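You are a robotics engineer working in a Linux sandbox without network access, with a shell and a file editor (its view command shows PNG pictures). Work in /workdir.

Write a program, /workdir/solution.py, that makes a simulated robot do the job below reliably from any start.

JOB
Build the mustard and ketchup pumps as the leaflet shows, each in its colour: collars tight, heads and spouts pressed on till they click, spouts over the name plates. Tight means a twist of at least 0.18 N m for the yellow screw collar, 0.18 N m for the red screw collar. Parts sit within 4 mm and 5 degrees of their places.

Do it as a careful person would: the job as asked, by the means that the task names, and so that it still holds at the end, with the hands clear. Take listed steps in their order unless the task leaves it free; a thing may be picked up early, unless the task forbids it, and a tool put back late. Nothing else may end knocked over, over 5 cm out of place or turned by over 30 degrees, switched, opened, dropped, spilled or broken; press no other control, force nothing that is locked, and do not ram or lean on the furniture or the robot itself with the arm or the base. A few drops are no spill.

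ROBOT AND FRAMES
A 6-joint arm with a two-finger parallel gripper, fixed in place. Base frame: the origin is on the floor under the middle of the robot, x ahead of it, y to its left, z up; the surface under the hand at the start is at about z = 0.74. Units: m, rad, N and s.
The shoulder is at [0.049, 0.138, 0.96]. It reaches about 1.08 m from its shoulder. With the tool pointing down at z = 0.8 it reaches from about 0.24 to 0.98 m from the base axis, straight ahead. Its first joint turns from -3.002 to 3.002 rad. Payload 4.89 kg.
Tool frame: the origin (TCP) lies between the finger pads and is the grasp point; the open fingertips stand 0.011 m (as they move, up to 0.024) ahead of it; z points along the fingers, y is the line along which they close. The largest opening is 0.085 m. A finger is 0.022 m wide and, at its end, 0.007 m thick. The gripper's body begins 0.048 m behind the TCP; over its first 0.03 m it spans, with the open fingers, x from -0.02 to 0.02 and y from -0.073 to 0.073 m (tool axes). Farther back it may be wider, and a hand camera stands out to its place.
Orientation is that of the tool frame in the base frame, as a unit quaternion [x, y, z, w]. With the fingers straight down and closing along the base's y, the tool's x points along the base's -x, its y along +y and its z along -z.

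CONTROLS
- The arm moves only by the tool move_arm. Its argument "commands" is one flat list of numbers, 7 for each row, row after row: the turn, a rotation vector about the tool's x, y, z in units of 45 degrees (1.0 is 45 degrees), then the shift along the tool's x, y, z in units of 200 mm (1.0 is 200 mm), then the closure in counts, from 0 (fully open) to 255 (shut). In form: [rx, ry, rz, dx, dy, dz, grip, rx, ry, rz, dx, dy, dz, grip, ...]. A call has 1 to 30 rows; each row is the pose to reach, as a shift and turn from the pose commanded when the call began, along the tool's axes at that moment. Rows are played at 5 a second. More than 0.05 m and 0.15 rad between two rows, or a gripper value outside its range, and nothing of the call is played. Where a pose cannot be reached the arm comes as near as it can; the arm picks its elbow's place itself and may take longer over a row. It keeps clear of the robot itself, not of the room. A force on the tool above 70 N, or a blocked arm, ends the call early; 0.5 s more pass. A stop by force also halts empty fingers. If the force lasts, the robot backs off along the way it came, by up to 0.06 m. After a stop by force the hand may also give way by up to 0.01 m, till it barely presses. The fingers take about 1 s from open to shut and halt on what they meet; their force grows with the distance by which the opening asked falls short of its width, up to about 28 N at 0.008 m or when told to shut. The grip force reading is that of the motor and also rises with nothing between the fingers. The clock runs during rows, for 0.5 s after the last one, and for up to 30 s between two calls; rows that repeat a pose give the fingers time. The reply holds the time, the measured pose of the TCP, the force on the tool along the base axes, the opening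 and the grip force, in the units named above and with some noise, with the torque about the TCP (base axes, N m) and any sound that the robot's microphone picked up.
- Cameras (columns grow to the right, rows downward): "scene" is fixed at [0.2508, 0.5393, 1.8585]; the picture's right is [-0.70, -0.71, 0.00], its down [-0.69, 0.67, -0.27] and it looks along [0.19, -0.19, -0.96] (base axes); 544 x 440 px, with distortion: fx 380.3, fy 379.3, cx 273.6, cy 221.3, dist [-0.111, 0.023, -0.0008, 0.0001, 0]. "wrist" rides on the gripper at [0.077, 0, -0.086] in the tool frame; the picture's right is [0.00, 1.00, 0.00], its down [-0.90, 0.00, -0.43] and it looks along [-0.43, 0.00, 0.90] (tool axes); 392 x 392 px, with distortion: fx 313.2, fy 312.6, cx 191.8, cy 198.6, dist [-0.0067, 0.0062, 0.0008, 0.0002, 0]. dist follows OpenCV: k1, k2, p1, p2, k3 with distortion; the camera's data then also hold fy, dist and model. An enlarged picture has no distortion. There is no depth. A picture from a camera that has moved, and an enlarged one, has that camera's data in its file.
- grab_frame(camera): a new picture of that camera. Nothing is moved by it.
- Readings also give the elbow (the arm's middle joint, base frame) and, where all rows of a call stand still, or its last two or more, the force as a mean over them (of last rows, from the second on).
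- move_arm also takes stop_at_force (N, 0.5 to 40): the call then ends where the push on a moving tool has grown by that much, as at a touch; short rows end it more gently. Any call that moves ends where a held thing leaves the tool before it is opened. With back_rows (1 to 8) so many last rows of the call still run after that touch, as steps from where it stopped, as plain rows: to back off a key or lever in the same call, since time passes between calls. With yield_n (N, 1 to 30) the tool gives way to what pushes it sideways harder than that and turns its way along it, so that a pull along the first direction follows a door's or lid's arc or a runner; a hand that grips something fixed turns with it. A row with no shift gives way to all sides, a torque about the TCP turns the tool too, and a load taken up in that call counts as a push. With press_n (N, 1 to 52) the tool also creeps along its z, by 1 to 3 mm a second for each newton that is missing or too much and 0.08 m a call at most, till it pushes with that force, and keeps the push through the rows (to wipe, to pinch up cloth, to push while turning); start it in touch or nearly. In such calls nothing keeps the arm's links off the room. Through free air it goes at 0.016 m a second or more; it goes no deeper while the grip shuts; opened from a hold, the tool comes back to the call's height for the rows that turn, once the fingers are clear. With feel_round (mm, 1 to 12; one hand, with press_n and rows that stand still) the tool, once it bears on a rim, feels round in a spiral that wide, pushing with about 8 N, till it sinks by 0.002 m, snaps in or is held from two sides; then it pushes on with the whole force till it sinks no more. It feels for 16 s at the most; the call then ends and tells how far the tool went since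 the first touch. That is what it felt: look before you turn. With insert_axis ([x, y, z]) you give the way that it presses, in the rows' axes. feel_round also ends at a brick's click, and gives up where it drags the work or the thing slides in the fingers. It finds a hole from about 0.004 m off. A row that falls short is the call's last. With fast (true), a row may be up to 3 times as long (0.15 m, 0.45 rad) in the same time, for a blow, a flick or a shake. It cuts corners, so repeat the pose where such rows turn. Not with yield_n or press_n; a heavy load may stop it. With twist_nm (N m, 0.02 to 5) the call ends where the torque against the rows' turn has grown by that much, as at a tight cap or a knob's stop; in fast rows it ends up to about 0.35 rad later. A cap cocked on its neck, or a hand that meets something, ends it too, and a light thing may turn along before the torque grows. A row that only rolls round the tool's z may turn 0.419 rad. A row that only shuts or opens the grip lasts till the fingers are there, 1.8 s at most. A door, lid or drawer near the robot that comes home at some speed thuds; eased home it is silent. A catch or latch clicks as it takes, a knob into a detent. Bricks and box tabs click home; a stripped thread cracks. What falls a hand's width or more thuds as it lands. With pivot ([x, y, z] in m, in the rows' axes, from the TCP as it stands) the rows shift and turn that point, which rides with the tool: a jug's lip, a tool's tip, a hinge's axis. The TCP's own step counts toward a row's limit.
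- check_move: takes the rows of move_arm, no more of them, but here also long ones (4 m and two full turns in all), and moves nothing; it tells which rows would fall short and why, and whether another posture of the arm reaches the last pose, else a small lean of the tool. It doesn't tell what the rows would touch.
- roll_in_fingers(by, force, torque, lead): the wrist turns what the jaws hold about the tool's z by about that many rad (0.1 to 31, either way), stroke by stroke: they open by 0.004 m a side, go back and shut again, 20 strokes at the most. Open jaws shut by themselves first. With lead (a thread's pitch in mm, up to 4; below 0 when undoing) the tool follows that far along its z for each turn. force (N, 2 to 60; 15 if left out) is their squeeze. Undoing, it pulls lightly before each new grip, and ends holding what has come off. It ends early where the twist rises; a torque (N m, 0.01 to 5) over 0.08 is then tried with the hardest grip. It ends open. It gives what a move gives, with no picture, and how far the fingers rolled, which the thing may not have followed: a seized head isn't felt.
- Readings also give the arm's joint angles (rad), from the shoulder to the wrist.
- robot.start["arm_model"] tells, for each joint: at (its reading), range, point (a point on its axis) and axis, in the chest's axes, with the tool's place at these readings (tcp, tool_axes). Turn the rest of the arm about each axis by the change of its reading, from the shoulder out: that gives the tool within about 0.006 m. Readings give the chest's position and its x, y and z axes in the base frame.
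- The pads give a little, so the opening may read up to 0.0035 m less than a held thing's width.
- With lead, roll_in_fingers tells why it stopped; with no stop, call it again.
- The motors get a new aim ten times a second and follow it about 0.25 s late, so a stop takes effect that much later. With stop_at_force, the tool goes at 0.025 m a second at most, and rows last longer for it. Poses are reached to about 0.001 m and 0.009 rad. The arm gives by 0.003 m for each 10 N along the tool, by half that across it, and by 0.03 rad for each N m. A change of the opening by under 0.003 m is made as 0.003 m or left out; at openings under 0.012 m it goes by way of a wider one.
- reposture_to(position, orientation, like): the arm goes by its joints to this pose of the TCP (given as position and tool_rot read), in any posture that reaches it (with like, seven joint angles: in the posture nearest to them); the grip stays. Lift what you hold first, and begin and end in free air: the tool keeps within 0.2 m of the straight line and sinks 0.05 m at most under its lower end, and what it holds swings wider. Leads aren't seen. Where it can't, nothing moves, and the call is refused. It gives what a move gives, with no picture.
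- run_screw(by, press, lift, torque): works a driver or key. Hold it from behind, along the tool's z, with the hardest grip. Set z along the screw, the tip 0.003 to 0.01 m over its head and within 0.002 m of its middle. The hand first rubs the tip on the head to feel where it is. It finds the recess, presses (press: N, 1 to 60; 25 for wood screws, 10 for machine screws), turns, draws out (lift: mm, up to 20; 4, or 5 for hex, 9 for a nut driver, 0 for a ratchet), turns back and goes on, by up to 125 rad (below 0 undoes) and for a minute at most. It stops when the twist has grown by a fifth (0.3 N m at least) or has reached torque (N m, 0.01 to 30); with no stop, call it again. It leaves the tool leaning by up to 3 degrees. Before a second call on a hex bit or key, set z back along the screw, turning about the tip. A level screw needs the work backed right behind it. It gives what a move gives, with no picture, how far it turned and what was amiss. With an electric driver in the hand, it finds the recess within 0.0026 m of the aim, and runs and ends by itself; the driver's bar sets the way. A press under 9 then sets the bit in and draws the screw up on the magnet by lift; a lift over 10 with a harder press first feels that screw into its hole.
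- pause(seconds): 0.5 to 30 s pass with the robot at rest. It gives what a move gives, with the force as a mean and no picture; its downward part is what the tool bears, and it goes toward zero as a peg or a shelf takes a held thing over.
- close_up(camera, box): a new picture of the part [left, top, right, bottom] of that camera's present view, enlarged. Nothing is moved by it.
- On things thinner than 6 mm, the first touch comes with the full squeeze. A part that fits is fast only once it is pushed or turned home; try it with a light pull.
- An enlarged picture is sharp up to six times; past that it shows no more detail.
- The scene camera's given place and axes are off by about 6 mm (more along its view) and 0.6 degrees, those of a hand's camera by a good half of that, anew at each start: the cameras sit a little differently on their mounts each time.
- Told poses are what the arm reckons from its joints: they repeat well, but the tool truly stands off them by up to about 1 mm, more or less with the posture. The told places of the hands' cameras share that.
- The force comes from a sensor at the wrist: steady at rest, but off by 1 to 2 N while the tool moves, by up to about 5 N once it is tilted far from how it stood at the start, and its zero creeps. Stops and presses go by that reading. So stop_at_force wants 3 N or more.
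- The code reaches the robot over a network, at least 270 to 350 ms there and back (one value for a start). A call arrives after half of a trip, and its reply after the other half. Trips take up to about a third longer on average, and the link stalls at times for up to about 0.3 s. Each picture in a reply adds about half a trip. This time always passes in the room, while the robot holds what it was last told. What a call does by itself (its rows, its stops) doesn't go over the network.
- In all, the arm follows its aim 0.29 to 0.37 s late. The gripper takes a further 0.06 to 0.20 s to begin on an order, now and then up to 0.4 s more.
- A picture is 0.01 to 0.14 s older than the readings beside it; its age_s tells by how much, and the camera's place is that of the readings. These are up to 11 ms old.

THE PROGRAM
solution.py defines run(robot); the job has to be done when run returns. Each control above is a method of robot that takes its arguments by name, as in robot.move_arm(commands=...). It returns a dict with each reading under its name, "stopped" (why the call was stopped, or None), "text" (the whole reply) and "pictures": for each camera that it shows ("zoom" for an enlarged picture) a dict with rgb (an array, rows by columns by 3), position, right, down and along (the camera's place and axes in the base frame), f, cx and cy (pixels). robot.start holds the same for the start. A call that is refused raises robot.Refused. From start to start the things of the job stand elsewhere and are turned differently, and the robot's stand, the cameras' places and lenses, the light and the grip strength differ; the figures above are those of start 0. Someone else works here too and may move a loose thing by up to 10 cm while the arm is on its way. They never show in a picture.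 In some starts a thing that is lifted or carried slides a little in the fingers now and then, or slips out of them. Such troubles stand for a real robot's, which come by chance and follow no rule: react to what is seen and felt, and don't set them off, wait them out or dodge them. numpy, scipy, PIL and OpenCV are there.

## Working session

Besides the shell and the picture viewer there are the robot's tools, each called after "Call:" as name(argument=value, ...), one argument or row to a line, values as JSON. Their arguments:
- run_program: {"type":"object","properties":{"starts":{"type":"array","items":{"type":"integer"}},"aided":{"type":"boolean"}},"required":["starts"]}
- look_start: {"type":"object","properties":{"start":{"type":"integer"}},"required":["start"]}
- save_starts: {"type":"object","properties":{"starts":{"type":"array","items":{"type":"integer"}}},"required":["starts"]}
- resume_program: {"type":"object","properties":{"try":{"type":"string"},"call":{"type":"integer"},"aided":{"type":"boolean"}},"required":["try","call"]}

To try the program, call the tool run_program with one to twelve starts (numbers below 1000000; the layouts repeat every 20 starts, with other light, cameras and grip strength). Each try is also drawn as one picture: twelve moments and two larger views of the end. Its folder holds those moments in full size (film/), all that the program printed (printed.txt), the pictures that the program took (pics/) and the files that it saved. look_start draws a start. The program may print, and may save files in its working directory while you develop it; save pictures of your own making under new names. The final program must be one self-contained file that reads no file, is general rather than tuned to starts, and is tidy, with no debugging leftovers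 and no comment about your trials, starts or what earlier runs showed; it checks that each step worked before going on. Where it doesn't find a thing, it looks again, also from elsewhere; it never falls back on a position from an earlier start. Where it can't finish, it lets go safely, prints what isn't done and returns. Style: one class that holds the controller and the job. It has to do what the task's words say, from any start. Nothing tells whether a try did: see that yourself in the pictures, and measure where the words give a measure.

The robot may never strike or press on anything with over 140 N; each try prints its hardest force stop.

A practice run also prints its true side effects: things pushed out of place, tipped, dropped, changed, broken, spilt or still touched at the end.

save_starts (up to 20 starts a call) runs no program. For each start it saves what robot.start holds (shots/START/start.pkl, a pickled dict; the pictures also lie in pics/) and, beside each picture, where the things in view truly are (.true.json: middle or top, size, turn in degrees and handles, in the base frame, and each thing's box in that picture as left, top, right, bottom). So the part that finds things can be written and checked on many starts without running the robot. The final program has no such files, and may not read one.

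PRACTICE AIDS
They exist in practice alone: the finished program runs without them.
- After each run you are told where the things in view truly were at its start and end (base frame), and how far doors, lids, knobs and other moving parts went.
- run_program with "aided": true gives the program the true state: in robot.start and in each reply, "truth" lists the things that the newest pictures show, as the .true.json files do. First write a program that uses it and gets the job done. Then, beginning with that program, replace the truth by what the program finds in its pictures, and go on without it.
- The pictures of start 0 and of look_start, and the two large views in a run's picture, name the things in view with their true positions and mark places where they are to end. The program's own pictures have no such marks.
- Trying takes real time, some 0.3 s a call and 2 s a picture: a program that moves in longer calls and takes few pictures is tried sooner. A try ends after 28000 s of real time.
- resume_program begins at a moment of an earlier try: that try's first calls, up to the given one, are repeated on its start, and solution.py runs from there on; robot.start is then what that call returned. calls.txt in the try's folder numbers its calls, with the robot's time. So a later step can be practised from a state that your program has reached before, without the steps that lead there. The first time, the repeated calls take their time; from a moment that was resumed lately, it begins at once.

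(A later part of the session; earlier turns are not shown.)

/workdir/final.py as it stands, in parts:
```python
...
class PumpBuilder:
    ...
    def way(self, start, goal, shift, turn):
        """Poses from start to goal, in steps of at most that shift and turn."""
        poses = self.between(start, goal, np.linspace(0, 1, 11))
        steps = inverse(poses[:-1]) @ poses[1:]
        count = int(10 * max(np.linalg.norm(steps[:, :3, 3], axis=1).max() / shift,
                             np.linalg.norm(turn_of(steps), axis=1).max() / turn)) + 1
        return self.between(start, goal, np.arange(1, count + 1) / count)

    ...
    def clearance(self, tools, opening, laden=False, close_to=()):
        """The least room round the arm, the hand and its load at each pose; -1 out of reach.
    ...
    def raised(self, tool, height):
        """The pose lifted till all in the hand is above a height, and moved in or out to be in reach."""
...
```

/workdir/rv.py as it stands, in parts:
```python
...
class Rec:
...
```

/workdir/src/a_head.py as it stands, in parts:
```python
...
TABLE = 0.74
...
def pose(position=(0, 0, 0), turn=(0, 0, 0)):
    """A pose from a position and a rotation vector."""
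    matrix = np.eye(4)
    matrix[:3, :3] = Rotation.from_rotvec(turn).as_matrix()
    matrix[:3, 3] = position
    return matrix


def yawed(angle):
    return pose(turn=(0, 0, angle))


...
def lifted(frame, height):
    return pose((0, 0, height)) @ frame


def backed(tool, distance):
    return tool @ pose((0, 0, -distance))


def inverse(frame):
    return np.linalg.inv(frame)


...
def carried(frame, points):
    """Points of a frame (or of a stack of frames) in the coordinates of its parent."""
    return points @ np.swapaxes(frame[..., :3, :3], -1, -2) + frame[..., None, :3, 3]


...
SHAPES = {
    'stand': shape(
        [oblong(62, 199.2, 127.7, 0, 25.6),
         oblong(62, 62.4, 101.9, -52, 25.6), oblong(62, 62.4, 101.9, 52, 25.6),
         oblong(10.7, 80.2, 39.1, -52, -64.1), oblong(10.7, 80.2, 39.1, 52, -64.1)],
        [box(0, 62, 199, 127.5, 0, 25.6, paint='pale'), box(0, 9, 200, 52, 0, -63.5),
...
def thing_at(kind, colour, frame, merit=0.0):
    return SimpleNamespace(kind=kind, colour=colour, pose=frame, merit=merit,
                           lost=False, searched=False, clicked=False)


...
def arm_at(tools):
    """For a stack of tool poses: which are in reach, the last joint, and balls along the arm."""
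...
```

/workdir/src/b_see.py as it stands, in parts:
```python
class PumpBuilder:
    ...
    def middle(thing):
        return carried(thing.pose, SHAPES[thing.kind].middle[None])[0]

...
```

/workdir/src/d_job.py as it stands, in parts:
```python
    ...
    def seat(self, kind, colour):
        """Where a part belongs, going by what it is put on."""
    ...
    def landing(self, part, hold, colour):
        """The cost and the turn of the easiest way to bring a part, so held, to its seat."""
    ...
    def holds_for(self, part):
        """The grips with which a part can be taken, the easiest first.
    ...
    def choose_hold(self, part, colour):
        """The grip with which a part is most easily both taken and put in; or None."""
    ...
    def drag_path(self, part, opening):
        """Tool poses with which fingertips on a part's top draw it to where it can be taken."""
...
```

Call:
run_program(
  starts=[50,51,52,53,54,55,56,57],
)

```text
start 50: the program ran to its end; ended at 1033 s after 453 calls; force stops 0; side effects: none; picture: runs/030_start50/film.png
truly, at the start (base frame, m): pump stand middle [0.662, 0.158, 0.771], turned 177.0 degrees; sauce well middle [0.552, 0.357, 0.787], turned -19.0 degrees; yellow pump plate middle [0.502, 0.51, 0.755], turned -15.0 degrees; pump barrel middle [0.448, 0.203, 0.799], turned -90.0 degrees; yellow plunger middle [0.719, 0.426, 0.822], turned -98.0 degrees; sauce well middle [0.39, 0.067, 0.787], turned -173.0 degrees; red pump plate middle [0.545, -0.105, 0.755], turned -18.0 degrees; pump barrel middle [0.434, -0.113, 0.799], turned -116.0 degrees; red plunger middle [0.717, -0.092, 0.822], turned -98.0 degrees; yellow screw collar middle [0.436, 0.307, 0.752], turned -36.0 degrees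; yellow pump head middle [0.499, 0.612, 0.753], turned -47.0 degrees; yellow spout middle [0.706, 0.508, 0.788], turned -98.0 degrees; red screw collar middle [0.565, -0.234, 0.752], turned 80.0 degrees; red pump head middle [0.629, -0.3, 0.753], turned 91.0 degrees; red spout middle [0.682, -0.168, 0.788], turned -98.0 degrees; drying block middle [0.717, -0.092, 0.757], turned -98.0 degrees
truly, at the end (base frame, m): pump stand middle [0.662, 0.158, 0.771], turned 177.0 degrees; sauce well middle [0.712, 0.131, 0.797], turned -3.0 degrees; yellow pump plate middle [0.712, 0.131, 0.852], turned 178.0 degrees; sauce well middle [0.608, 0.134, 0.797], turned 178.0 degrees; red pump plate middle [0.608, 0.134, 0.852], turned 178.0 degrees; yellow screw collar middle [0.711, 0.112, 0.87], turned -81.0 degrees; yellow pump head middle [0.711, 0.112, 0.916], turned -95.0 degrees; yellow spout middle [0.713, 0.187, 0.869], turned 179.0 degrees; red screw collar middle [0.607, 0.115, 0.87], turned 105.0 degrees; red pump head middle [0.607, 0.116, 0.916], turned 113.0 degrees; red spout middle [0.61, 0.19, 0.869], turned 177.0 degrees; pump leaflet middle [0.892, 0.179, 0.873], turned -91.0 degrees; drying block middle [0.719, 0.426, 0.757], turned -98.0 degrees; drying block middle [0.717, -0.092, 0.757], turned -98.0 degrees
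Both pumps are built.

start 51: the program ran to its end; ended at 989 s after 453 calls; force stops 0; side effects: none; picture: runs/030_start51/film.png
truly, at the start (base frame, m): pump stand middle [0.728, 0.158, 0.771], turned -89.0 degrees; sauce well middle [0.593, 0.331, 0.787], turned 101.0 degrees; yellow pump plate middle [0.716, 0.613, 0.755], turned -78.0 degrees; pump barrel middle [0.893, 0.257, 0.799], turned 82.0 degrees; yellow plunger middle [0.749, 0.426, 0.822], turned -57.0 degrees; sauce well middle [0.881, -0.288, 0.787], turned 96.0 degrees; red pump plate middle [0.545, 0.136, 0.755], turned 179.0 degrees; pump barrel middle [0.684, -0.037, 0.799], turned -43.0 degrees; red plunger middle [0.866, -0.086, 0.822], turned -81.0 degrees; yellow screw collar middle [0.97, 0.464, 0.752], turned -44.0 degrees; yellow pump head middle [0.876, 0.354, 0.753], turned -36.0 degrees; yellow spout middle [0.686, 0.48, 0.788], turned -57.0 degrees; red screw collar middle [0.772, -0.025, 0.752], turned 108.0 degrees; red pump head middle [0.643, -0.109, 0.753], turned -117.0 degrees; red spout middle [0.854, -0.169, 0.788], turned -81.0 degrees
truly, at the end (base frame, m): pump stand middle [0.728, 0.158, 0.771], turned -89.0 degrees; sauce well middle [0.752, 0.21, 0.797], turned 91.0 degrees; yellow pump plate middle [0.753, 0.211, 0.852], turned -89.0 degrees; sauce well middle [0.754, 0.107, 0.797], turned 91.0 degrees; red pump plate middle [0.754, 0.107, 0.852], turned -89.0 degrees; yellow screw collar middle [0.772, 0.211, 0.87], turned -74.0 degrees; yellow pump head middle [0.772, 0.211, 0.916], turned -52.0 degrees; yellow spout middle [0.697, 0.21, 0.869], turned -89.0 degrees; red screw collar middle [0.773, 0.108, 0.87], turned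 106.0 degrees; red pump head middle [0.773, 0.108, 0.916], turned -102.0 degrees; red spout middle [0.698, 0.107, 0.869], turned -90.0 degrees; drying block middle [0.866, -0.085, 0.757], turned -82.0 degrees; pump leaflet middle [1.039, 0.137, 0.873], turned -91.0 degrees; drying block middle [0.748, 0.427, 0.757], turned -58.0 degrees
Both pumps are built.

start 52: the program ran to its end; ended at 1112 s after 493 calls; force stops 0; side effects: none; picture: runs/030_start52/film.png
truly, at the start (base frame, m): pump stand middle [0.714, 0.3, 0.771], turned 87.0 degrees; sauce well middle [0.409, 0.441, 0.787], turned -147.0 degrees; yellow pump plate middle [0.602, 0.752, 0.755], turned 172.0 degrees; pump barrel middle [0.843, 0.568, 0.799], turned -41.0 degrees; yellow plunger middle [0.751, 0.558, 0.822], turned -91.0 degrees; sauce well middle [0.452, 0.18, 0.787], turned 129.0 degrees; red pump plate middle [0.604, -0.134, 0.755], turned -38.0 degrees; pump barrel middle [0.542, 0.155, 0.799], turned 79.0 degrees; red plunger middle [0.778, 0.04, 0.822], turned -89.0 degrees; yellow screw collar middle [0.598, 0.504, 0.752], turned -176.0 degrees; yellow pump head middle [0.574, 0.356, 0.753], turned 177.0 degrees; yellow spout middle [0.728, 0.639, 0.788], turned -91.0 degrees; red screw collar middle [0.588, 0.029, 0.752], turned -111.0 degrees; red pump head middle [0.422, 0.031, 0.753], turned -122.0 degrees; red spout middle [0.756, -0.04, 0.788], turned -89.0 degrees; drying block middle [0.778, 0.04, 0.757], turned -89.0 degrees
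truly, at the end (base frame, m): pump stand middle [0.714, 0.3, 0.771], turned 87.0 degrees; sauce well middle [0.685, 0.25, 0.797], turned 87.0 degrees; yellow pump plate middle [0.685, 0.25, 0.852], turned 87.0 degrees; sauce well middle [0.691, 0.354, 0.797], turned 87.0 degrees; red pump plate middle [0.691, 0.354, 0.852], turned 88.0 degrees; yellow screw collar middle [0.666, 0.251, 0.87], turned 149.0 degrees; yellow pump head middle [0.666, 0.251, 0.916], turned 174.0 degrees; yellow spout middle [0.74, 0.247, 0.869], turned 88.0 degrees; red screw collar middle [0.672, 0.355, 0.87], turned -94.0 degrees; red pump head middle [0.672, 0.355, 0.916], turned -80.0 degrees; red spout middle [0.747, 0.353, 0.869], turned 89.0 degrees; pump leaflet middle [0.946, 0.254, 0.873], turned -88.0 degrees; drying block middle [0.751, 0.558, 0.757], turned -91.0 degrees; drying block middle [0.778, 0.04, 0.757], turned -89.0 degrees
red plate: the plate is not where it was expected
Both pumps are built.

start 53: the program ran to its end; ended at 1037 s after 457 calls; force stops 0; side effects: none; picture: runs/030_start53/film.png
truly, at the start (base frame, m): pump stand middle [0.567, 0.277, 0.771], turned 178.0 degrees; sauce well middle [0.497, 0.452, 0.787], turned -120.0 degrees; yellow pump plate middle [0.622, 0.453, 0.755], turned 176.0 degrees; pump barrel middle [0.743, 0.326, 0.799], turned -165.0 degrees; yellow plunger middle [0.826, 0.504, 0.822], turned -80.0 degrees; sauce well middle [0.52, 0.08, 0.787], turned -162.0 degrees; red pump plate middle [0.644, 0.027, 0.755], turned 125.0 degrees; pump barrel middle [0.875, 0.035, 0.799], turned 3.0 degrees; red plunger middle [0.788, 0.043, 0.822], turned -95.0 degrees; yellow screw collar middle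 [0.515, 0.73, 0.752], turned 170.0 degrees; yellow pump head middle [0.524, 0.572, 0.753], turned 157.0 degrees; yellow spout middle [0.788, 0.579, 0.788], turned -80.0 degrees; red screw collar middle [0.751, -0.144, 0.752], turned -94.0 degrees; red pump head middle [0.552, -0.109, 0.753], turned 91.0 degrees; red spout middle [0.757, -0.035, 0.788], turned -95.0 degrees; drying block middle [0.788, 0.043, 0.757], turned -95.0 degrees
truly, at the end (base frame, m): pump stand middle [0.567, 0.277, 0.771], turned 178.0 degrees; sauce well middle [0.617, 0.249, 0.797], turned 178.0 degrees; yellow pump plate middle [0.617, 0.248, 0.852], turned 178.0 degrees; red pump plate middle [0.514, 0.253, 0.852], turned 179.0 degrees; yellow screw collar middle [0.616, 0.229, 0.87], turned 113.0 degrees; yellow pump head middle [0.616, 0.229, 0.916], turned 127.0 degrees; yellow spout middle [0.619, 0.304, 0.869], turned 179.0 degrees; red screw collar middle [0.514, 0.234, 0.87], turned -62.0 degrees; red pump head middle [0.513, 0.234, 0.916], turned 131.0 degrees; red spout middle [0.515, 0.309, 0.869], turned 179.0 degrees
Both pumps are built.

start 54: the program ran to its end; ended at 1540 s after 521 calls; force stops 0; side effects: none; picture: runs/030_start54/film.png
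truly, at the start (base frame, m): pump stand middle [0.592, 0.222, 0.771], turned 107.0 degrees; sauce well middle [0.353, 0.588, 0.787], turned 153.0 degrees; yellow pump plate middle [0.46, 0.408, 0.755], turned 87.0 degrees; pump barrel middle [0.716, 0.411, 0.799], turned -115.0 degrees; yellow plunger middle [0.652, 0.508, 0.822], turned -95.0 degrees; sauce well middle [0.406, 0.104, 0.787], turned -157.0 degrees; red pump plate middle [0.496, -0.077, 0.755], turned -105.0 degrees; pump barrel middle [0.807, -0.027, 0.799], turned 90.0 degrees; red plunger middle [0.7, -0.036, 0.822], turned -90.0 degrees; yellow screw collar middle [0.597, 0.707, 0.752], turned 85.0 degrees; yellow pump head middle [0.773, 0.583, 0.753], turned -111.0 degrees; yellow spout middle [0.635, 0.59, 0.788], turned -95.0 degrees; red screw collar middle [0.514, -0.197, 0.752], turned 112.0 degrees; red pump head middle [0.536, 0.054, 0.753], turned 149.0 degrees; red spout middle [0.675, -0.116, 0.788], turned -90.0 degrees; drying block middle [0.7, -0.036, 0.757], turned -90.0 degrees
truly, at the end (base frame, m): pump stand middle [0.592, 0.222, 0.771], turned 107.0 degrees; sauce well middle [0.584, 0.166, 0.797], turned 107.0 degrees; yellow pump plate middle [0.583, 0.165, 0.852], turned 108.0 degrees; sauce well middle [0.321, 0.232, 0.768], turned -32.0 degrees; red pump plate middle [0.496, -0.077, 0.755], turned -105.0 degrees; pump barrel middle [0.807, -0.027, 0.799], turned 90.0 degrees; red plunger middle [0.7, -0.036, 0.822], turned -90.0 degrees; yellow screw collar middle [0.565, 0.159, 0.87], turned 19.0 degrees; yellow pump head middle [0.565, 0.159, 0.916], turned -141.0 degrees; yellow spout middle [0.636, 0.182, 0.869], turned 108.0 degrees; red screw collar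 middle [0.514, -0.197, 0.752], turned 112.0 degrees; red pump head middle [0.536, 0.054, 0.753], turned 149.0 degrees; pump leaflet middle [0.874, 0.25, 0.873], turned -84.0 degrees; drying block middle [0.7, -0.036, 0.757], turned -90.0 degrees
red well: the well was lost: it slipped out of the fingers
red well: no clear way was found
red well: no clear way was found
Not done: red well, red plate, red barrel, red plunger, red collar, red head, red spout.

start 55: the program ran to its end; ended at 1370 s after 551 calls; force stops 0; side effects: none; picture: runs/030_start55/film.png
truly, at the start (base frame, m): pump stand middle [0.735, 0.051, 0.771], turned -174.0 degrees; sauce well middle [0.54, 0.028, 0.787], turned 148.0 degrees; yellow pump plate middle [0.535, 0.277, 0.755], turned -98.0 degrees; pump barrel middle [0.68, 0.416, 0.799], turned -87.0 degrees; yellow plunger middle [0.83, 0.351, 0.822], turned -88.0 degrees; sauce well middle [0.554, 0.165, 0.787], turned -44.0 degrees; red pump plate middle [0.557, -0.201, 0.755], turned 97.0 degrees; pump barrel middle [0.598, -0.327, 0.799], turned -27.0 degrees; red plunger middle [0.825, -0.18, 0.822], turned -86.0 degrees; yellow screw collar middle [0.604, 0.41, 0.752], turned -43.0 degrees; yellow pump head middle [0.685, 0.247, 0.753], turned 6.0 degrees; yellow spout middle [0.802, 0.43, 0.788], turned -88.0 degrees; red screw collar middle [0.727, -0.156, 0.752], turned -76.0 degrees; red pump head middle [0.524, -0.125, 0.753], turned 46.0 degrees; red spout middle [0.807, -0.262, 0.788], turned -86.0 degrees
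truly, at the end (base frame, m): pump stand middle [0.735, 0.051, 0.771], turned -174.0 degrees; sauce well middle [0.686, 0.02, 0.797], turned -173.0 degrees; yellow pump plate middle [0.789, 0.032, 0.852], turned -174.0 degrees; sauce well middle [0.789, 0.032, 0.797], turned 6.0 degrees; red pump plate middle [0.686, 0.02, 0.852], turned -173.0 degrees; yellow screw collar middle [0.791, 0.013, 0.87], turned -103.0 degrees; yellow pump head middle [0.792, 0.013, 0.916], turned -18.0 degrees; yellow spout middle [0.783, 0.088, 0.869], turned -173.0 degrees; red screw collar middle [0.689, 0.001, 0.87], turned -77.0 degrees; red pump head middle [0.688, 0.001, 0.916], turned 67.0 degrees; red spout middle [0.68, 0.075, 0.869], turned -175.0 degrees; pump leaflet middle [0.997, 0.071, 0.873], turned -90.0 degrees; drying block middle [0.825, -0.18, 0.757], turned -86.0 degrees
yellow well: the well was lost: it slipped out of the fingers
yellow spout: the spout was lost: it slipped out of the fingers
Both pumps are built.

start 56: the program ran to its end; ended at 1084 s after 480 calls; force stops 0; side effects: none; picture: runs/030_start56/film.png
truly, at the start (base frame, m): pump stand middle [0.77, 0.172, 0.771], turned 2.0 degrees; sauce well middle [0.565, 0.442, 0.787], turned -93.0 degrees; yellow pump plate middle [0.557, 0.247, 0.755], turned 6.0 degrees; pump barrel middle [0.84, 0.547, 0.799], turned 43.0 degrees; yellow plunger middle [0.81, 0.393, 0.822], turned -93.0 degrees; sauce well middle [0.547, 0.107, 0.787], turned -52.0 degrees; red pump plate middle [0.422, -0.062, 0.755], turned -91.0 degrees; pump barrel middle [0.554, 0.001, 0.799], turned -175.0 degrees; red plunger middle [0.774, -0.123, 0.822], turned -79.0 degrees; yellow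 screw collar middle [0.662, 0.63, 0.752], turned -51.0 degrees; yellow pump head middle [0.676, 0.441, 0.753], turned 129.0 degrees; yellow spout middle [0.79, 0.475, 0.788], turned -93.0 degrees; red screw collar middle [0.655, -0.021, 0.752], turned 129.0 degrees; red pump head middle [0.515, -0.149, 0.753], turned 144.0 degrees; red spout middle [0.766, -0.206, 0.788], turned -79.0 degrees
truly, at the end (base frame, m): pump stand middle [0.77, 0.172, 0.771], turned 2.0 degrees; sauce well middle [0.718, 0.196, 0.797], turned -179.0 degrees; yellow pump plate middle [0.718, 0.196, 0.852], turned 1.0 degrees; sauce well middle [0.822, 0.199, 0.797], turned 2.0 degrees; red pump plate middle [0.822, 0.199, 0.852], turned 2.0 degrees; yellow screw collar middle [0.718, 0.215, 0.87], turned -90.0 degrees; yellow pump head middle [0.718, 0.215, 0.916], turned 116.0 degrees; yellow spout middle [0.719, 0.14, 0.869], turned 0.0 degrees; red screw collar middle [0.821, 0.218, 0.87], turned 135.0 degrees; red pump head middle [0.821, 0.219, 0.916], turned -169.0 degrees; red spout middle [0.824, 0.144, 0.869], turned 2.0 degrees; pump leaflet middle [0.996, 0.184, 0.873], turned -90.0 degrees; drying block middle [0.81, 0.394, 0.757], turned -93.0 degrees; drying block middle [0.774, -0.123, 0.757], turned -79.0 degrees
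yellow well: the well is not where it was expected
Both pumps are built.

start 57: the program ran to its end; ended at 1018 s after 453 calls; force stops 0; side effects: none; picture: runs/030_start57/film.png
truly, at the start (base frame, m): pump stand middle [0.52, 0.222, 0.771], turned 71.0 degrees; sauce well middle [0.541, 0.709, 0.787], turned -135.0 degrees; yellow pump plate middle [0.502, 0.425, 0.755], turned 128.0 degrees; pump barrel middle [0.762, 0.377, 0.799], turned 108.0 degrees; yellow plunger middle [0.719, 0.425, 0.822], turned -95.0 degrees; sauce well middle [0.721, 0.089, 0.787], turned -78.0 degrees; red pump plate middle [0.604, -0.289, 0.755], turned -120.0 degrees; pump barrel middle [0.665, -0.103, 0.799], turned 57.0 degrees; red plunger middle [0.748, -0.075, 0.822], turned -90.0 degrees; yellow screw collar middle [0.453, 0.544, 0.752], turned -51.0 degrees; yellow pump head middle [0.664, 0.601, 0.753], turned -147.0 degrees; yellow spout middle [0.702, 0.507, 0.788], turned -95.0 degrees; red screw collar middle [0.478, -0.02, 0.752], turned -117.0 degrees; red pump head middle [0.845, -0.145, 0.753], turned 154.0 degrees; red spout middle [0.724, -0.155, 0.788], turned -90.0 degrees
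truly, at the end (base frame, m): pump stand middle [0.52, 0.222, 0.771], turned 71.0 degrees; sauce well middle [0.479, 0.181, 0.797], turned 72.0 degrees; yellow pump plate middle [0.48, 0.181, 0.852], turned 72.0 degrees; sauce well middle [0.512, 0.28, 0.797], turned -109.0 degrees; red pump plate middle [0.513, 0.28, 0.852], turned 72.0 degrees; yellow screw collar middle [0.461, 0.187, 0.87], turned -96.0 degrees; yellow pump head middle [0.462, 0.187, 0.916], turned 179.0 degrees; yellow spout middle [0.533, 0.165, 0.869], turned 74.0 degrees; red screw collar middle [0.495, 0.286, 0.87], turned -88.0 degrees; red pump head middle [0.494, 0.286, 0.916], turned -166.0 degrees; red spout middle [0.566, 0.263, 0.869], turned 73.0 degrees; drying block middle [0.719, 0.425, 0.757], turned -95.0 degrees
Both pumps are built.
```

```bash
cd /workdir; grep -E "NOTE|TROUBLE|hold cost|insert|set_down|out of reach|STEP" runs/030_start54/log.txt | cut -c1-190 | head -50; grep -h "NOTE spout" runs/030_start*/log.txt | cut -c1-120
```

```text
[69 162s 477r] STEP well yellow
[69 162s 481r]  hold cost 0.86 centre [ 0.  0. 85.] yaw 90 spare 20 tilt 0 roll -0.19 at [0.353, 0.586, 0.834]
[89 209s 531r]  insert True [0 0] dz 0.1 w 56.1
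[93 213s 538r] STEP well red
[93 213s 542r]  hold cost 0.93 centre [ 0.  0. 85.] yaw 90 spare 20 tilt 0 roll 1.08 at [0.405, 0.103, 0.834]
[105 238s 563r] TROUBLE RuntimeError: the well was lost: it slipped out of the fingers
[106 239s 565r] STEP well red
[128 306s 697r] NOTE search_at well [0.41 0.1  0.83] True 0.53/0.00 at [337, 81, 768] inc 90 
[128 306s 699r] NOTE shift well
[128 306s 785r] NOTE drag well
[134 355s 938r] STEP well red
[156 420s 1049r] NOTE search_at well [0.34 0.08 0.77] True 0.53/0.00 at [369, 111, 768] inc 90 
[156 420s 1049r] NOTE shift well
[156 420s 1094r] NOTE drag well
[162 468s 1194r] STEP well red
[182 531s 1298r] NOTE search_at well [0.37 0.11 0.77] True 0.53/0.00 at [346, 144, 768] inc 90 
[182 531s 1298r] NOTE shift well
[182 531s 1339r] NOTE drag well
[187 573s 1421r] STEP well red
[207 635s 1519r] NOTE search_at well [0.35 0.14 0.77] True 0.53/0.00 at [446, 136, 768] inc 90 
[207 635s 1521r] NOTE shift well
[207 635s 1568r] NOTE drag well
[213 684s 1653r] STEP well red
[233 746s 1760r] NOTE search_at well [0.45 0.14 0.77] True 0.53/0.00 at [392, 130, 768] inc 90 
[233 746s 1761r] NOTE shift well
[233 746s 1807r] NOTE drag well
[239 794s 1927r] STEP well red
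[259 856s 2037r] NOTE search_at well [0.39 0.13 0.77] True 0.53/0.00 at [344, 149, 768] inc 90 
[259 856s 2037r] NOTE shift well
[259 856s 2076r] NOTE drag well
[265 904s 2187r] STEP well red
[287 969s 2289r] NOTE search_at well [0.34 0.15 0.77] True 0.53/0.00 at [349, 191, 768] inc 90 
[287 969s 2290r] NOTE shift well
[287 969s 2328r] NOTE drag well
[293 1016s 2417r] STEP well red
[315 1080s 2507r] NOTE search_at well [0.35 0.19 0.77] True 0.53/0.00 at [321, 231, 768] inc 90 
[315 1080s 2508r]  hold cost 10.27 centre [  0.   -46.75  93.  ] yaw 180 spare 20 tilt 45 roll -1.61 at [0.297, 0.3, 0.779]
[326 1104s 2522r] TROUBLE RuntimeError: no clear way was found
[326 1104s 2522r]  set_down [0.36 0.21 0.77]
[332 1115s 2528r] STEP well red
[332 1115s 2529r]  hold cost 10.32 centre [  0.   -46.75  93.  ] yaw 180 spare 20 tilt 46 roll -1.60 at [0.297, 0.301, 0.778]
[344 1134s 2538r] TROUBLE RuntimeError: no clear way was found
[344 1134s 2538r]  set_down [0.36 0.21 0.77]
[350 1144s 2544r] STEP plate yellow
[350 1144s 2547r]  hold cost 0.16 centre [ 0.  0. 13.] yaw 90 spare 20 tilt 0 roll 0.62 at [0.461, 0.407, 0.768]
[372 1187s 2592r]  insert True [0 0] dz 0.8 w 58.0
[376 1192s 2599r] STEP barrel yellow
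[376 1192s 2607r]  hold cost 0.09 centre [  0.    0.  113.5] yaw -150 spare 20 tilt 0 roll -0.14 at [0.716, 0.409, 0.872]
[394 1235s 2662r]  insert True [0 0] dz 0.2 w 31.5
[398 1239s 2666r] STEP plunger yellow
[393 910s 1736r] NOTE spout clicked False yaw vs seat/stand/plate [np.float64(-0.1), np.float64(0.0), np.float64(-0.3)] 
[410 941s 1792r] NOTE spout clicked True yaw vs seat/stand/plate [np.float64(-0.0), np.float64(0.1), np.float64(-0.2)] 
[436 999s 1876r] NOTE spout clicked False yaw vs seat/stand/plate [np.float64(-0.2), np.float64(0.1), np.float64(-0.5)] 
[452 1030s 1938r] NOTE spout clicked True yaw vs seat/stand/plate [np.float64(-0.8), np.float64(-0.5), np.float64(-1.1)]
[394 883s 1716r] NOTE spout clicked False yaw vs seat/stand/plate [np.float64(-0.1), np.float64(0.4), np.float64(-0.5)] 
[410 910s 1766r] NOTE spout clicked True yaw vs seat/stand/plate [np.float64(-0.9), np.float64(-0.4), np.float64(-1.4)] 
[435 957s 1837r] NOTE spout clicked False yaw vs seat/stand/plate [np.float64(0.2), np.float64(0.4), np.float64(-0.1)] 
[452 986s 1892r] NOTE spout clicked True yaw vs seat/stand/plate [np.float64(-0.6), np.float64(-0.3), np.float64(-0.8)] 
[432 997s 1897r] NOTE spout clicked False yaw vs seat/stand/plate [np.float64(-0.3), np.float64(-0.7), np.float64(-0.0)]
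[449 1029s 1949r] NOTE spout clicked True yaw vs seat/stand/plate [np.float64(1.4), np.float64(1.0), np.float64(1.7)] 
[476 1080s 2031r] NOTE spout clicked False yaw vs seat/stand/plate [np.float64(1.1), np.float64(1.5), np.float64(0.7)] 
[492 1110s 2081r] NOTE spout clicked True yaw vs seat/stand/plate [np.float64(0.5), np.float64(0.8), np.float64(0.1)] 
[398 917s 1727r] NOTE spout clicked False yaw vs seat/stand/plate [np.float64(-2.3), np.float64(-2.6), np.float64(-1.9)]
[414 947s 1784r] NOTE spout clicked True yaw vs seat/stand/plate [np.float64(0.2), np.float64(-0.1), np.float64(0.6)] 
[440 1004s 1870r] NOTE spout clicked False yaw vs seat/stand/plate [np.float64(-0.9), np.float64(-0.2), np.float64(-1.7)
[456 1034s 1926r] NOTE spout clicked True yaw vs seat/stand/plate [np.float64(-0.8), np.float64(-0.0), np.float64(-1.5)]
[504 1508s 3023r] NOTE spout clicked False yaw vs seat/stand/plate [np.float64(-1.3), np.float64(-0.6), np.float64(-2.0)
[520 1537s 3063r] NOTE spout clicked True yaw vs seat/stand/plate [np.float64(0.5), np.float64(1.2), np.float64(-0.2)] 
[488 1241s 2366r] NOTE spout clicked False yaw vs seat/stand/plate [np.float64(10.6), np.float64(10.7), np.float64(10.4)
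[505 1273s 2408r] NOTE spout clicked True yaw vs seat/stand/plate [np.float64(-0.2), np.float64(-0.0), np.float64(-0.4)]
[534 1336s 2491r] NOTE spout clicked False yaw vs seat/stand/plate [np.float64(-8.2), np.float64(-7.6), np.float64(-8.8)
[550 1367s 2526r] NOTE spout clicked True yaw vs seat/stand/plate [np.float64(-1.8), np.float64(-1.2), np.float64(-2.4)]
[424 986s 1822r] NOTE spout clicked False yaw vs seat/stand/plate [np.float64(0.8), np.float64(0.4), np.float64(1.3)] 
[440 1014s 1873r] NOTE spout clicked True yaw vs seat/stand/plate [np.float64(-1.4), np.float64(-1.8), np.float64(-1.0)]
[463 1055s 1944r] NOTE spout clicked False yaw vs seat/stand/plate [np.float64(0.4), np.float64(0.6), np.float64(0.1)] 
[479 1082s 1991r] NOTE spout clicked True yaw vs seat/stand/plate [np.float64(0.5), np.float64(0.7), np.float64(0.2)] 
[396 912s 1720r] NOTE spout clicked False yaw vs seat/stand/plate [np.float64(5.1), np.float64(5.5), np.float64(4.6)] 
[412 940s 1768r] NOTE spout clicked True yaw vs seat/stand/plate [np.float64(1.5), np.float64(2.0), np.float64(1.1)] 
[436 987s 1847r] NOTE spout clicked False yaw vs seat/stand/plate [np.float64(4.2), np.float64(4.7), np.float64(3.7)] 
[452 1016s 1902r] NOTE spout clicked True yaw vs seat/stand/plate [np.float64(1.0), np.float64(1.5), np.float64(0.5)] 
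```

```bash
cd /workdir && awk '/^\[105 /{p=1} /^\[350 /{p=0} p' runs/030_start54/log.txt | grep -E "reply|fit" | cut -c1-200 | head -50; cat > t46.py <<'E'
exec(open('rv.py').read())
import time
R=Rec('030_start54'); rs=[r for r in R.R['rec'] if r.get('search') is not None]
for r in rs:
    b=R.b; b.mount_error=r['mount']; b.table=r['table']; b.things=[thing_at(k,c,T) for k,c,T in r['things']]
    part=thing_at('well',None,r['after']); f=part.pose
    b.tool=R.R['pics'][r['views'][-1]]['tool']
    n0=len(b.holds_for(part)); b.things.append(part); n=len(b.holds_for(part)); part.lost=True
    out=''
    try:
        p=b.drag_path(part,.06); m=p[-1]@inverse(p[0])@f; out=f'plan {carried(m,SHAPES["well"].middle[None])[0]} dir {np.degrees(np.arctan2(m[1,2],m[0,2])):.0f}'
        part.pose=m; out+=f' holds {len(b.holds_for(part))}'; part.lost=False; out+=f' {len(b.holds_for(part))}'; part.pose=f
    except RuntimeError as e: out=str(e)
    print(r['views'][0],b.middle(part),'dir',int(np.degrees(np.arctan2(f[1,2],f[0,2]))),n0,n,out,flush=True)
print([(t.kind,b.middle(t)[:2]) for t in b.things]); print(b.table[:,0])
E
python3 t46.py
```

```text
[105 238s 563r]    reply move_arm stopped: stopped in row 2: the held thing left the tool; the commande heard: None F [-0.3, 0.0, 0.3] p [0.4059, 0.103, 0.8782] w 0.0328 
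[128 306s 697r]   fit well v31 m=0.49 paint=0.83  d [-0.04 -0.63  0.  ] [-0.    0.   -0.07]  
[132 346s 924r]    reply move_arm stopped: stopped in row 10: the force on the tool changed by as much  heard: None F [1.2, -1.7, 1.3] p [0.3376, 0.0808, 0.8174] w 0.0605 
[156 420s 1049r]   fit well v37 m=0.47 paint=0.83  d [-0.11 -0.09 -0.  ] [-0.   -0.    0.05]  
[160 459s 1178r]    reply move_arm stopped: stopped in row 10: the force on the tool changed by as much  heard: None F [-1.5, -0.2, 4.6] p [0.3636, 0.1075, 0.8147] w 0.0605 
[162 468s 1194r]    reply move_arm stopped: stopped in row 4: the held thing left the tool; the commande heard: None F [-0.9, 0.0, 0.0] p [0.3328, 0.1597, 0.8248] w 0.0601 
[182 531s 1297r]   fit well v43 m=0.53 paint=0.83  d [-0.35 -0.06  0.  ] [-0.   -0.    0.09]  
[207 635s 1519r]   fit well v49 m=0.44 paint=0.87  d [-0.06 -0.12 -0.  ] [-0.    0.   -0.08]  
[211 674s 1638r]    reply move_arm stopped: stopped in row 10: the force on the tool changed by as much  heard: None F [-0.3, 0.6, 2.2] p [0.44, 0.1326, 0.8145] w 0.0605 
[233 746s 1760r]   fit well v55 m=0.50 paint=0.82  d [-0.02  0.1  -0.  ] [ 0.    0.   -0.03]  
[237 785s 1915r]    reply move_arm stopped: stopped in row 10: the force on the tool changed by as much  heard: None F [-1.3, 0.4, 2.8] p [0.3869, 0.126, 0.8148] w 0.0601 
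[239 794s 1927r]    reply move_arm stopped: stopped in row 4: the held thing left the tool; the commande heard: None F [-0.9, 0.5, 0.0] p [0.3337, 0.1566, 0.825] w 0.0609 
[259 856s 2037r]   fit well v61 m=0.46 paint=0.81  d [-0.04 -0.05  0.  ] [0.   0.   0.04]  
[263 896s 2175r]    reply move_arm stopped: stopped in row 10: the force on the tool changed by as much  heard: None F [-1.0, 1.4, 3.3] p [0.3384, 0.1452, 0.8145] w 0.0605 
[265 904s 2187r]    reply move_arm stopped: stopped in row 3: the held thing left the tool; the commande heard: None F [-1.7, 1.0, -0.4] p [0.3375, 0.2059, 0.8222] w 0.0609 
[287 969s 2289r]   fit well v67 m=0.46 paint=0.82  d [-0.36 -0.13  0.  ] [-0.    0.    0.16]  
[291 1007s 2406r]    reply move_arm stopped: stopped in row 10: the force on the tool changed by as much  heard: None F [-1.0, 0.3, 0.8] p [0.3499, 0.1985, 0.8148] w 0.0605 
[293 1016s 2417r]    reply move_arm stopped: stopped in row 4: the held thing left the tool; the commande heard: None F [-0.6, 0.5, -0.2] p [0.3255, 0.2459, 0.8258] w 0.0596 
[315 1080s 2507r]   fit well v73 m=0.48 paint=0.85  d [ 0.1   0.05 -0.  ] [-0. -0. -0.]  
[321 1095s 2516r]   fit well v76 m=0.59 paint=0.91  d [-0.09  0.59  0.02] [ 0.13 -0.19 -0.03]  
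[324 1100s 2519r]   fit well v77 m=0.83 paint=0.90  d [-0.31  0.47  0.08] [-0.12 -0.18 -0.07]  
[330 1112s 2527r]    reply move_arm stopped: stopped in row 11: the force on the tool changed by as much  heard: None F [-2.4, 3.4, -1.4] p [0.2969, 0.3009, 0.7784] w 0.0027 
[339 1124s 2534r]   fit well v78 m=0.60 paint=0.91  d [-0.39 -0.34 -0.05] [ 0.12 -0.19 -0.15]  
[342 1130s 2536r]   fit well v79 m=0.85 paint=0.90  d [-0.25 -0.05 -0.01] [ 0.12  0.33 -0.16]  
[348 1141s 2543r]    reply move_arm stopped: stopped in row 11: the force on the tool changed by as much  heard: None F [-2.8, 3.3, -0.9] p [0.2969, 0.3008, 0.7782] w 0.0027 
28 [0.34 0.08 0.77] dir -161 65 0 plan [0.37 0.13 0.77] dir -161 holds 74 0
34 [0.37 0.11 0.77] dir -160 73 0 plan [0.34 0.16 0.77] dir -160 holds 66 0
40 [0.35 0.14 0.77] dir -160 69 0 plan [0.35 0.2  0.77] dir -161 holds 66 0
46 [0.45 0.14 0.77] dir -162 80 0 plan [0.39 0.14 0.77] dir -162 holds 76 0
52 [0.39 0.13 0.77] dir -161 77 0 plan [0.34 0.16 0.77] dir -162 holds 64 0
58 [0.34 0.15 0.77] dir -161 67 0 plan [0.34 0.21 0.77] dir -161 holds 66 0
64 [0.35 0.19 0.77] dir -161 65 0 plan [0.32 0.24 0.77] dir 129 holds 208 14
70 [0.32 0.23 0.77] dir 149 166 6 plan [0.27 0.26 0.77] dir 79 holds 171 36
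[('stand', array([0.59, 0.22])), ('leaflet', array([0.88, 0.25])), ('block', array([ 0.7 , -0.04])), ('block', array([0.65, 0.51])), ('well', array([0.58, 0.16])), ('barrel', array([ 0.81, -0.03])), ('barrel', array([0.72, 0.41])), ('plate', array([0.46, 0.41])), ('plate', array([ 0.49, -0.08])), ('collar', array([0.6 , 0.71])), ('collar', array([ 0.51, -0.2 ])), ('head', array([0.77, 0.58])), ('head', array([0.54, 0.05])), ('plunger', array([0.65, 0.51])), ('plunger', array([ 0.7 , -0.04])), ('spout', array([0.64, 0.59])), ('spout', array([ 0.68, -0.12])), ('well', array([0.32, 0.23]))]
[[ 1.    0.83]
 [ 0.81  0.84]
 [ 0.21  0.84]
 [ 0.2   0.73]
 [ 0.2  -0.36]
 [ 0.99 -0.36]
 [ 1.    0.7 ]]
```

```bash
cd /workdir && cat > t47.py <<'E'
exec(open('rv.py').read())
R=Rec('030_start54'); r=[r for r in R.R['rec'] if r.get('search') is not None][-1]
b=R.b; b.mount_error=r['mount']; b.table=r['table']; b.things=[thing_at(k,c,T) for k,c,T in r['things']]
part=thing_at('well',None,r['after']); b.things.append(part); b.tool=R.R['pics'][r['views'][-1]]['tool']
for p in b.pumps.values(): p['stand']=b.things[0]
h=b.choose_hold(part,'red'); print(h.cost,h.centre,h.tool)
b.held,b.hold=part,h; b.opening=.0027; b.tool=lifted(part.pose@h.tool,.045); c,yaw=b.landing(part,h,'red'); print(c,yaw)
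goal=backed(lifted(b.seat('well','red'),.062)@yawed(yaw)@h.tool,.06); print(b.tool,goal,arm_at(np.array([b.tool,goal])).roll)
for height in np.arange(0.045,0.34,0.04):
    stops=[b.tool,b.raised(b.tool,TABLE+height),b.raised(goal,TABLE+height),goal]
    print(round(height,2),[(b.clearance(b.way(p,q,.015,.12),b.opening,laden=True)*1000).round().astype(int).tolist() for p,q in zip(stops,stops[1:])])
P=b.way(stops[1],stops[2],.04,.3); print(np.c_[P[:,:3,3],P[:,:3,2],arm_at(P).in_reach,arm_at(P).roll])
E
python3 t47.py | cut -c1-400
```

```text
10.266005022606942 [ 0.   -0.05  0.09] [[-0.71  0.    0.71 -0.01]
 [ 0.    1.    0.   -0.05]
 [-0.71  0.   -0.71  0.1 ]
 [ 0.    0.    0.    1.  ]]
2.5867442787243293 3.141592653589793
[[ 0.61 -0.51  0.61  0.3 ]
 [-0.36 -0.86 -0.37  0.3 ]
 [ 0.71  0.   -0.71  0.82]
 [ 0.    0.    0.    1.  ]] [[-0.2   0.96  0.2   0.49]
 [ 0.68  0.29 -0.68  0.3 ]
 [-0.71  0.   -0.71  0.96]
 [ 0.    0.    0.    1.  ]] [-1.61  2.07]
0.04 [[30], [30, 30, 30, 30, -1000, -1000, -1000, -1000, -1000, 25, 23, 22, 21, 21, 22, 23, 24, 27, 30, 30, 30, 30, 27, 16, 11, 13, 15, 21, 30, 30, 30], [30]]
0.08 [[30, 30, 30], [30, 30, 30, 30, -1000, -1000, -1000, -1000, -1000, 30, 30, 30, 30, 30, 30, 30, 30, 30, 30, 30, 30, 30, 28, 19, 17, 18, 20, 25, 30, 30, 30], [30]]
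0.12 [[30, 30, 30, 30, 30, 30], [30, 30, 30, 30, -1000, -1000, -1000, -1000, -1000, 30, 30, 30, 30, 30, 30, 30, 30, 30, 30, 30, 30, 30, 30, 29, 30, 30, 30, 30, 30, 30, 30], [30]]
0.16 [[30, 30, 30, 30, 30, 30, 30, 30, 30], [30, 30, 30, 30, -1000, -1000, -1000, -1000, -1000, 30, 30, 30, 30, 30, 30, 30, 30, 30, 30, 30, 30, 30, 30, 30, 30, 30, 30, 30, 30, 30, 30], [30, 30, 30, 30]]
0.2 [[30, 30, 30, 30, 30, 30, 30, 30, 30, 30, 30], [30, 30, 30, 30, -1000, -1000, -1000, -1000, -1000, 30, 30, 30, 30, 30, 30, 30, 30, 30, 30, 30, 30, 30, 30, 30, 30, 30, 30, 30, 30, 30, 30], [30, 30, 30, 30, 30, 30, 30]]
0.24 [[30, 30, 30, 30, 30, 30, 30, 30, 30, 30, 30, 30, 30, 30], [30, 30, 30, 30, -1000, -1000, -1000, -1000, -1000, 30, 30, 30, 30, 30, 30, 30, 30, 30, 30, 30, 30, 30, 30, 30, 30, 30, 30, 30, 30, 30, 30], [30, 30, 30, 30, 30, 30, 30, 30, 30]]
0.28 [[30, 30, 30, 30, 30, 30, 30, 30, 30, 30, 30, 30, 30, 30, 30, 30, 30], [30, 30, 30, 30, -1000, -1000, -1000, -1000, -1000, 30, 30, 30, 30, 30, 30, 30, 30, 30, 30, 30, 30, 30, 30, 30, 30, 30, 30, 30, 30, 30, 30], [30, 30, 30, 30, 30, 30, 30, 30, 30, 30, 30, 30]]
0.32 [[30, 30, 30, 30, 30, 30, 30, 30, 30, 30, 30, 30, 30, 30, 30, 30, 30, 30, 30], [30, 30, 30, 30, -1000, -1000, -1000, -1000, -1000, 30, 30, 30, 30, 30, 30, 30, 30, 30, 30, 30, 30, 30, 30, 30, 30, 30, 30, 30, 30, 30, 30], [30, 30, 30, 30, 30, 30, 30, 30, 30, 30, 30, 30, 30, 30, 30]]
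[[ 0.33  0.33  1.11  0.58 -0.39 -0.71  1.   -1.35]
 [ 0.35  0.33  1.11  0.55 -0.42 -0.72  0.   -1.06]
 [ 0.36  0.33  1.12  0.52 -0.45 -0.72  0.   -0.78]
 [ 0.37  0.33  1.12  0.49 -0.48 -0.73  0.   -0.5 ]
 [ 0.38  0.33  1.13  0.46 -0.5  -0.73  1.   -0.21]
 [ 0.4   0.32  1.13  0.43 -0.53 -0.73  1.    0.07]
 [ 0.41  0.32  1.14  0.4  -0.55 -0.73  1.    0.35]
 [ 0.42  0.32  1.14  0.37 -0.57 -0.73  1.    0.64]
 [ 0.44  0.32  1.15  0.34 -0.6  -0.73  1.    0.92]
 [ 0.45  0.31  1.15  0.3  -0.62 -0.72  1.    1.21]
 [ 0.46  0.31  1.16  0.27 -0.64 -0.72  1.    1.5 ]
 [ 0.48  0.31  1.16  0.24 -0.66 -0.71  1.    1.78]
 [ 0.49  0.3   1.17  0.2  -0.68 -0.71  1.    2.07]]
```

```bash
cd /workdir && for f in runs/019_*/log.txt runs/02[4-9]_*/log.txt runs/03*/log.txt; do awk -v f=$f '/STEP/{s=$0; sub(/.*STEP /,"",s)} /hold cost/{h=$0; sub(/.*centre/,"",h); hn=$1} /left the tool/{ if (h!=last) {r=$0; sub(/.*stopped in /,"",r); sub(/:.*heard/," heard",r); print f, s, hn, $1, r; last=h}}' $f; done | sed 's/runs\///; s/\/log.txt//' | cut -c1-170
```

```text
019_start0 well red [92 [104 row 2 heard: None F [0.3, -0.2, 0.0] p [0.5254, 0.1595, 0.8793] w 0.0424 
019_start0 plate red [158 [169 row 2 heard: None F [0.6, 0.3, -0.3] p [0.4584, -0.1262, 0.813] w 0.0349 
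019_start1 plate yellow [120 [132 row 5 heard: thud F [0.3, -0.6, 0.5] p [0.4453, 0.4965, 0.9379] w 0.0385 
024_start21 well yellow [68 [80 row 2 heard: None F [0.0, -0.3, -0.5] p [0.5804, 0.4721, 0.9189] w 0.0385 
024_start28 well yellow [67 [78 row 2 heard: None F [-0.3, -0.7, -0.3] p [0.5697, 0.3436, 0.879] w 0.0392 
026_start4 barrel red [116 [127 row 2 heard: None F [1.4, 0.3, 0.5] p [0.7925, 0.5731, 0.9167] w 0.0 
027_start10 collar yellow [641 [655 row 8 heard: None F [0.9, -1.5, 0.2] p [0.4988, 0.5855, 0.8168] w 0.0 
027_start11 plunger red [509 [524 row 9 heard: thud F [-0.1, -2.3, -0.4] p [0.7488, -0.1332, 0.9356] w 0.0109 
027_start12 plate yellow [118 [132 row 6 heard: thud F [-0.1, -0.2, -0.2] p [0.6454, 0.5978, 0.8774] w 0.0053 
028_start45 well red [91 [104 row 1 heard: None F [0.2, -0.5, -0.2] p [0.6754, 0.2179, 0.8816] w 0.0 
028_start45 well red [124 [135 row 2 heard: None F [-0.1, -1.2, -0.1] p [0.6756, 0.2182, 0.8789] w 0.0432 
028_start49 spout red [888 [905 row 8 heard: None F [-2.0, -0.5, 3.1] p [0.4952, 0.1276, 0.7742] w 0.0 
029_start13  [68 [123 row 4 heard: None F [-1.4, -0.6, 2.9] p [0.4173, 0.4996, 0.8069] w 0.0853 
029_start4  [67 [133 row 2 heard: None F [1.2, 0.2, 0.4] p [0.5426, 0.4571, 0.8423] w 0.0851 
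029_start4 plate red [209 [223 row 12 heard: None F [0.7, 0.5, 0.9] p [0.6919, 0.0758, 0.9632] w 0.0 
029_start5  [68 [123 row 7 heard: None F [-0.8, -0.1, 1.2] p [0.2969, 0.4593, 0.8068] w 0.0853 
030_start54 well red [93 [105 row 2 heard: None F [-0.3, 0.0, 0.3] p [0.4059, 0.103, 0.8782] w 0.0328 
030_start55 well yellow [68 [80 row 1 heard: None F [0.4, -0.6, 0.6] p [0.5547, 0.1657, 0.8823] w 0.0 
030_start55 spout yellow [431 [443 row 2 heard: None F [0.2, -0.5, -0.9] p [0.825, 0.4306, 0.8512] w 0.0 
```

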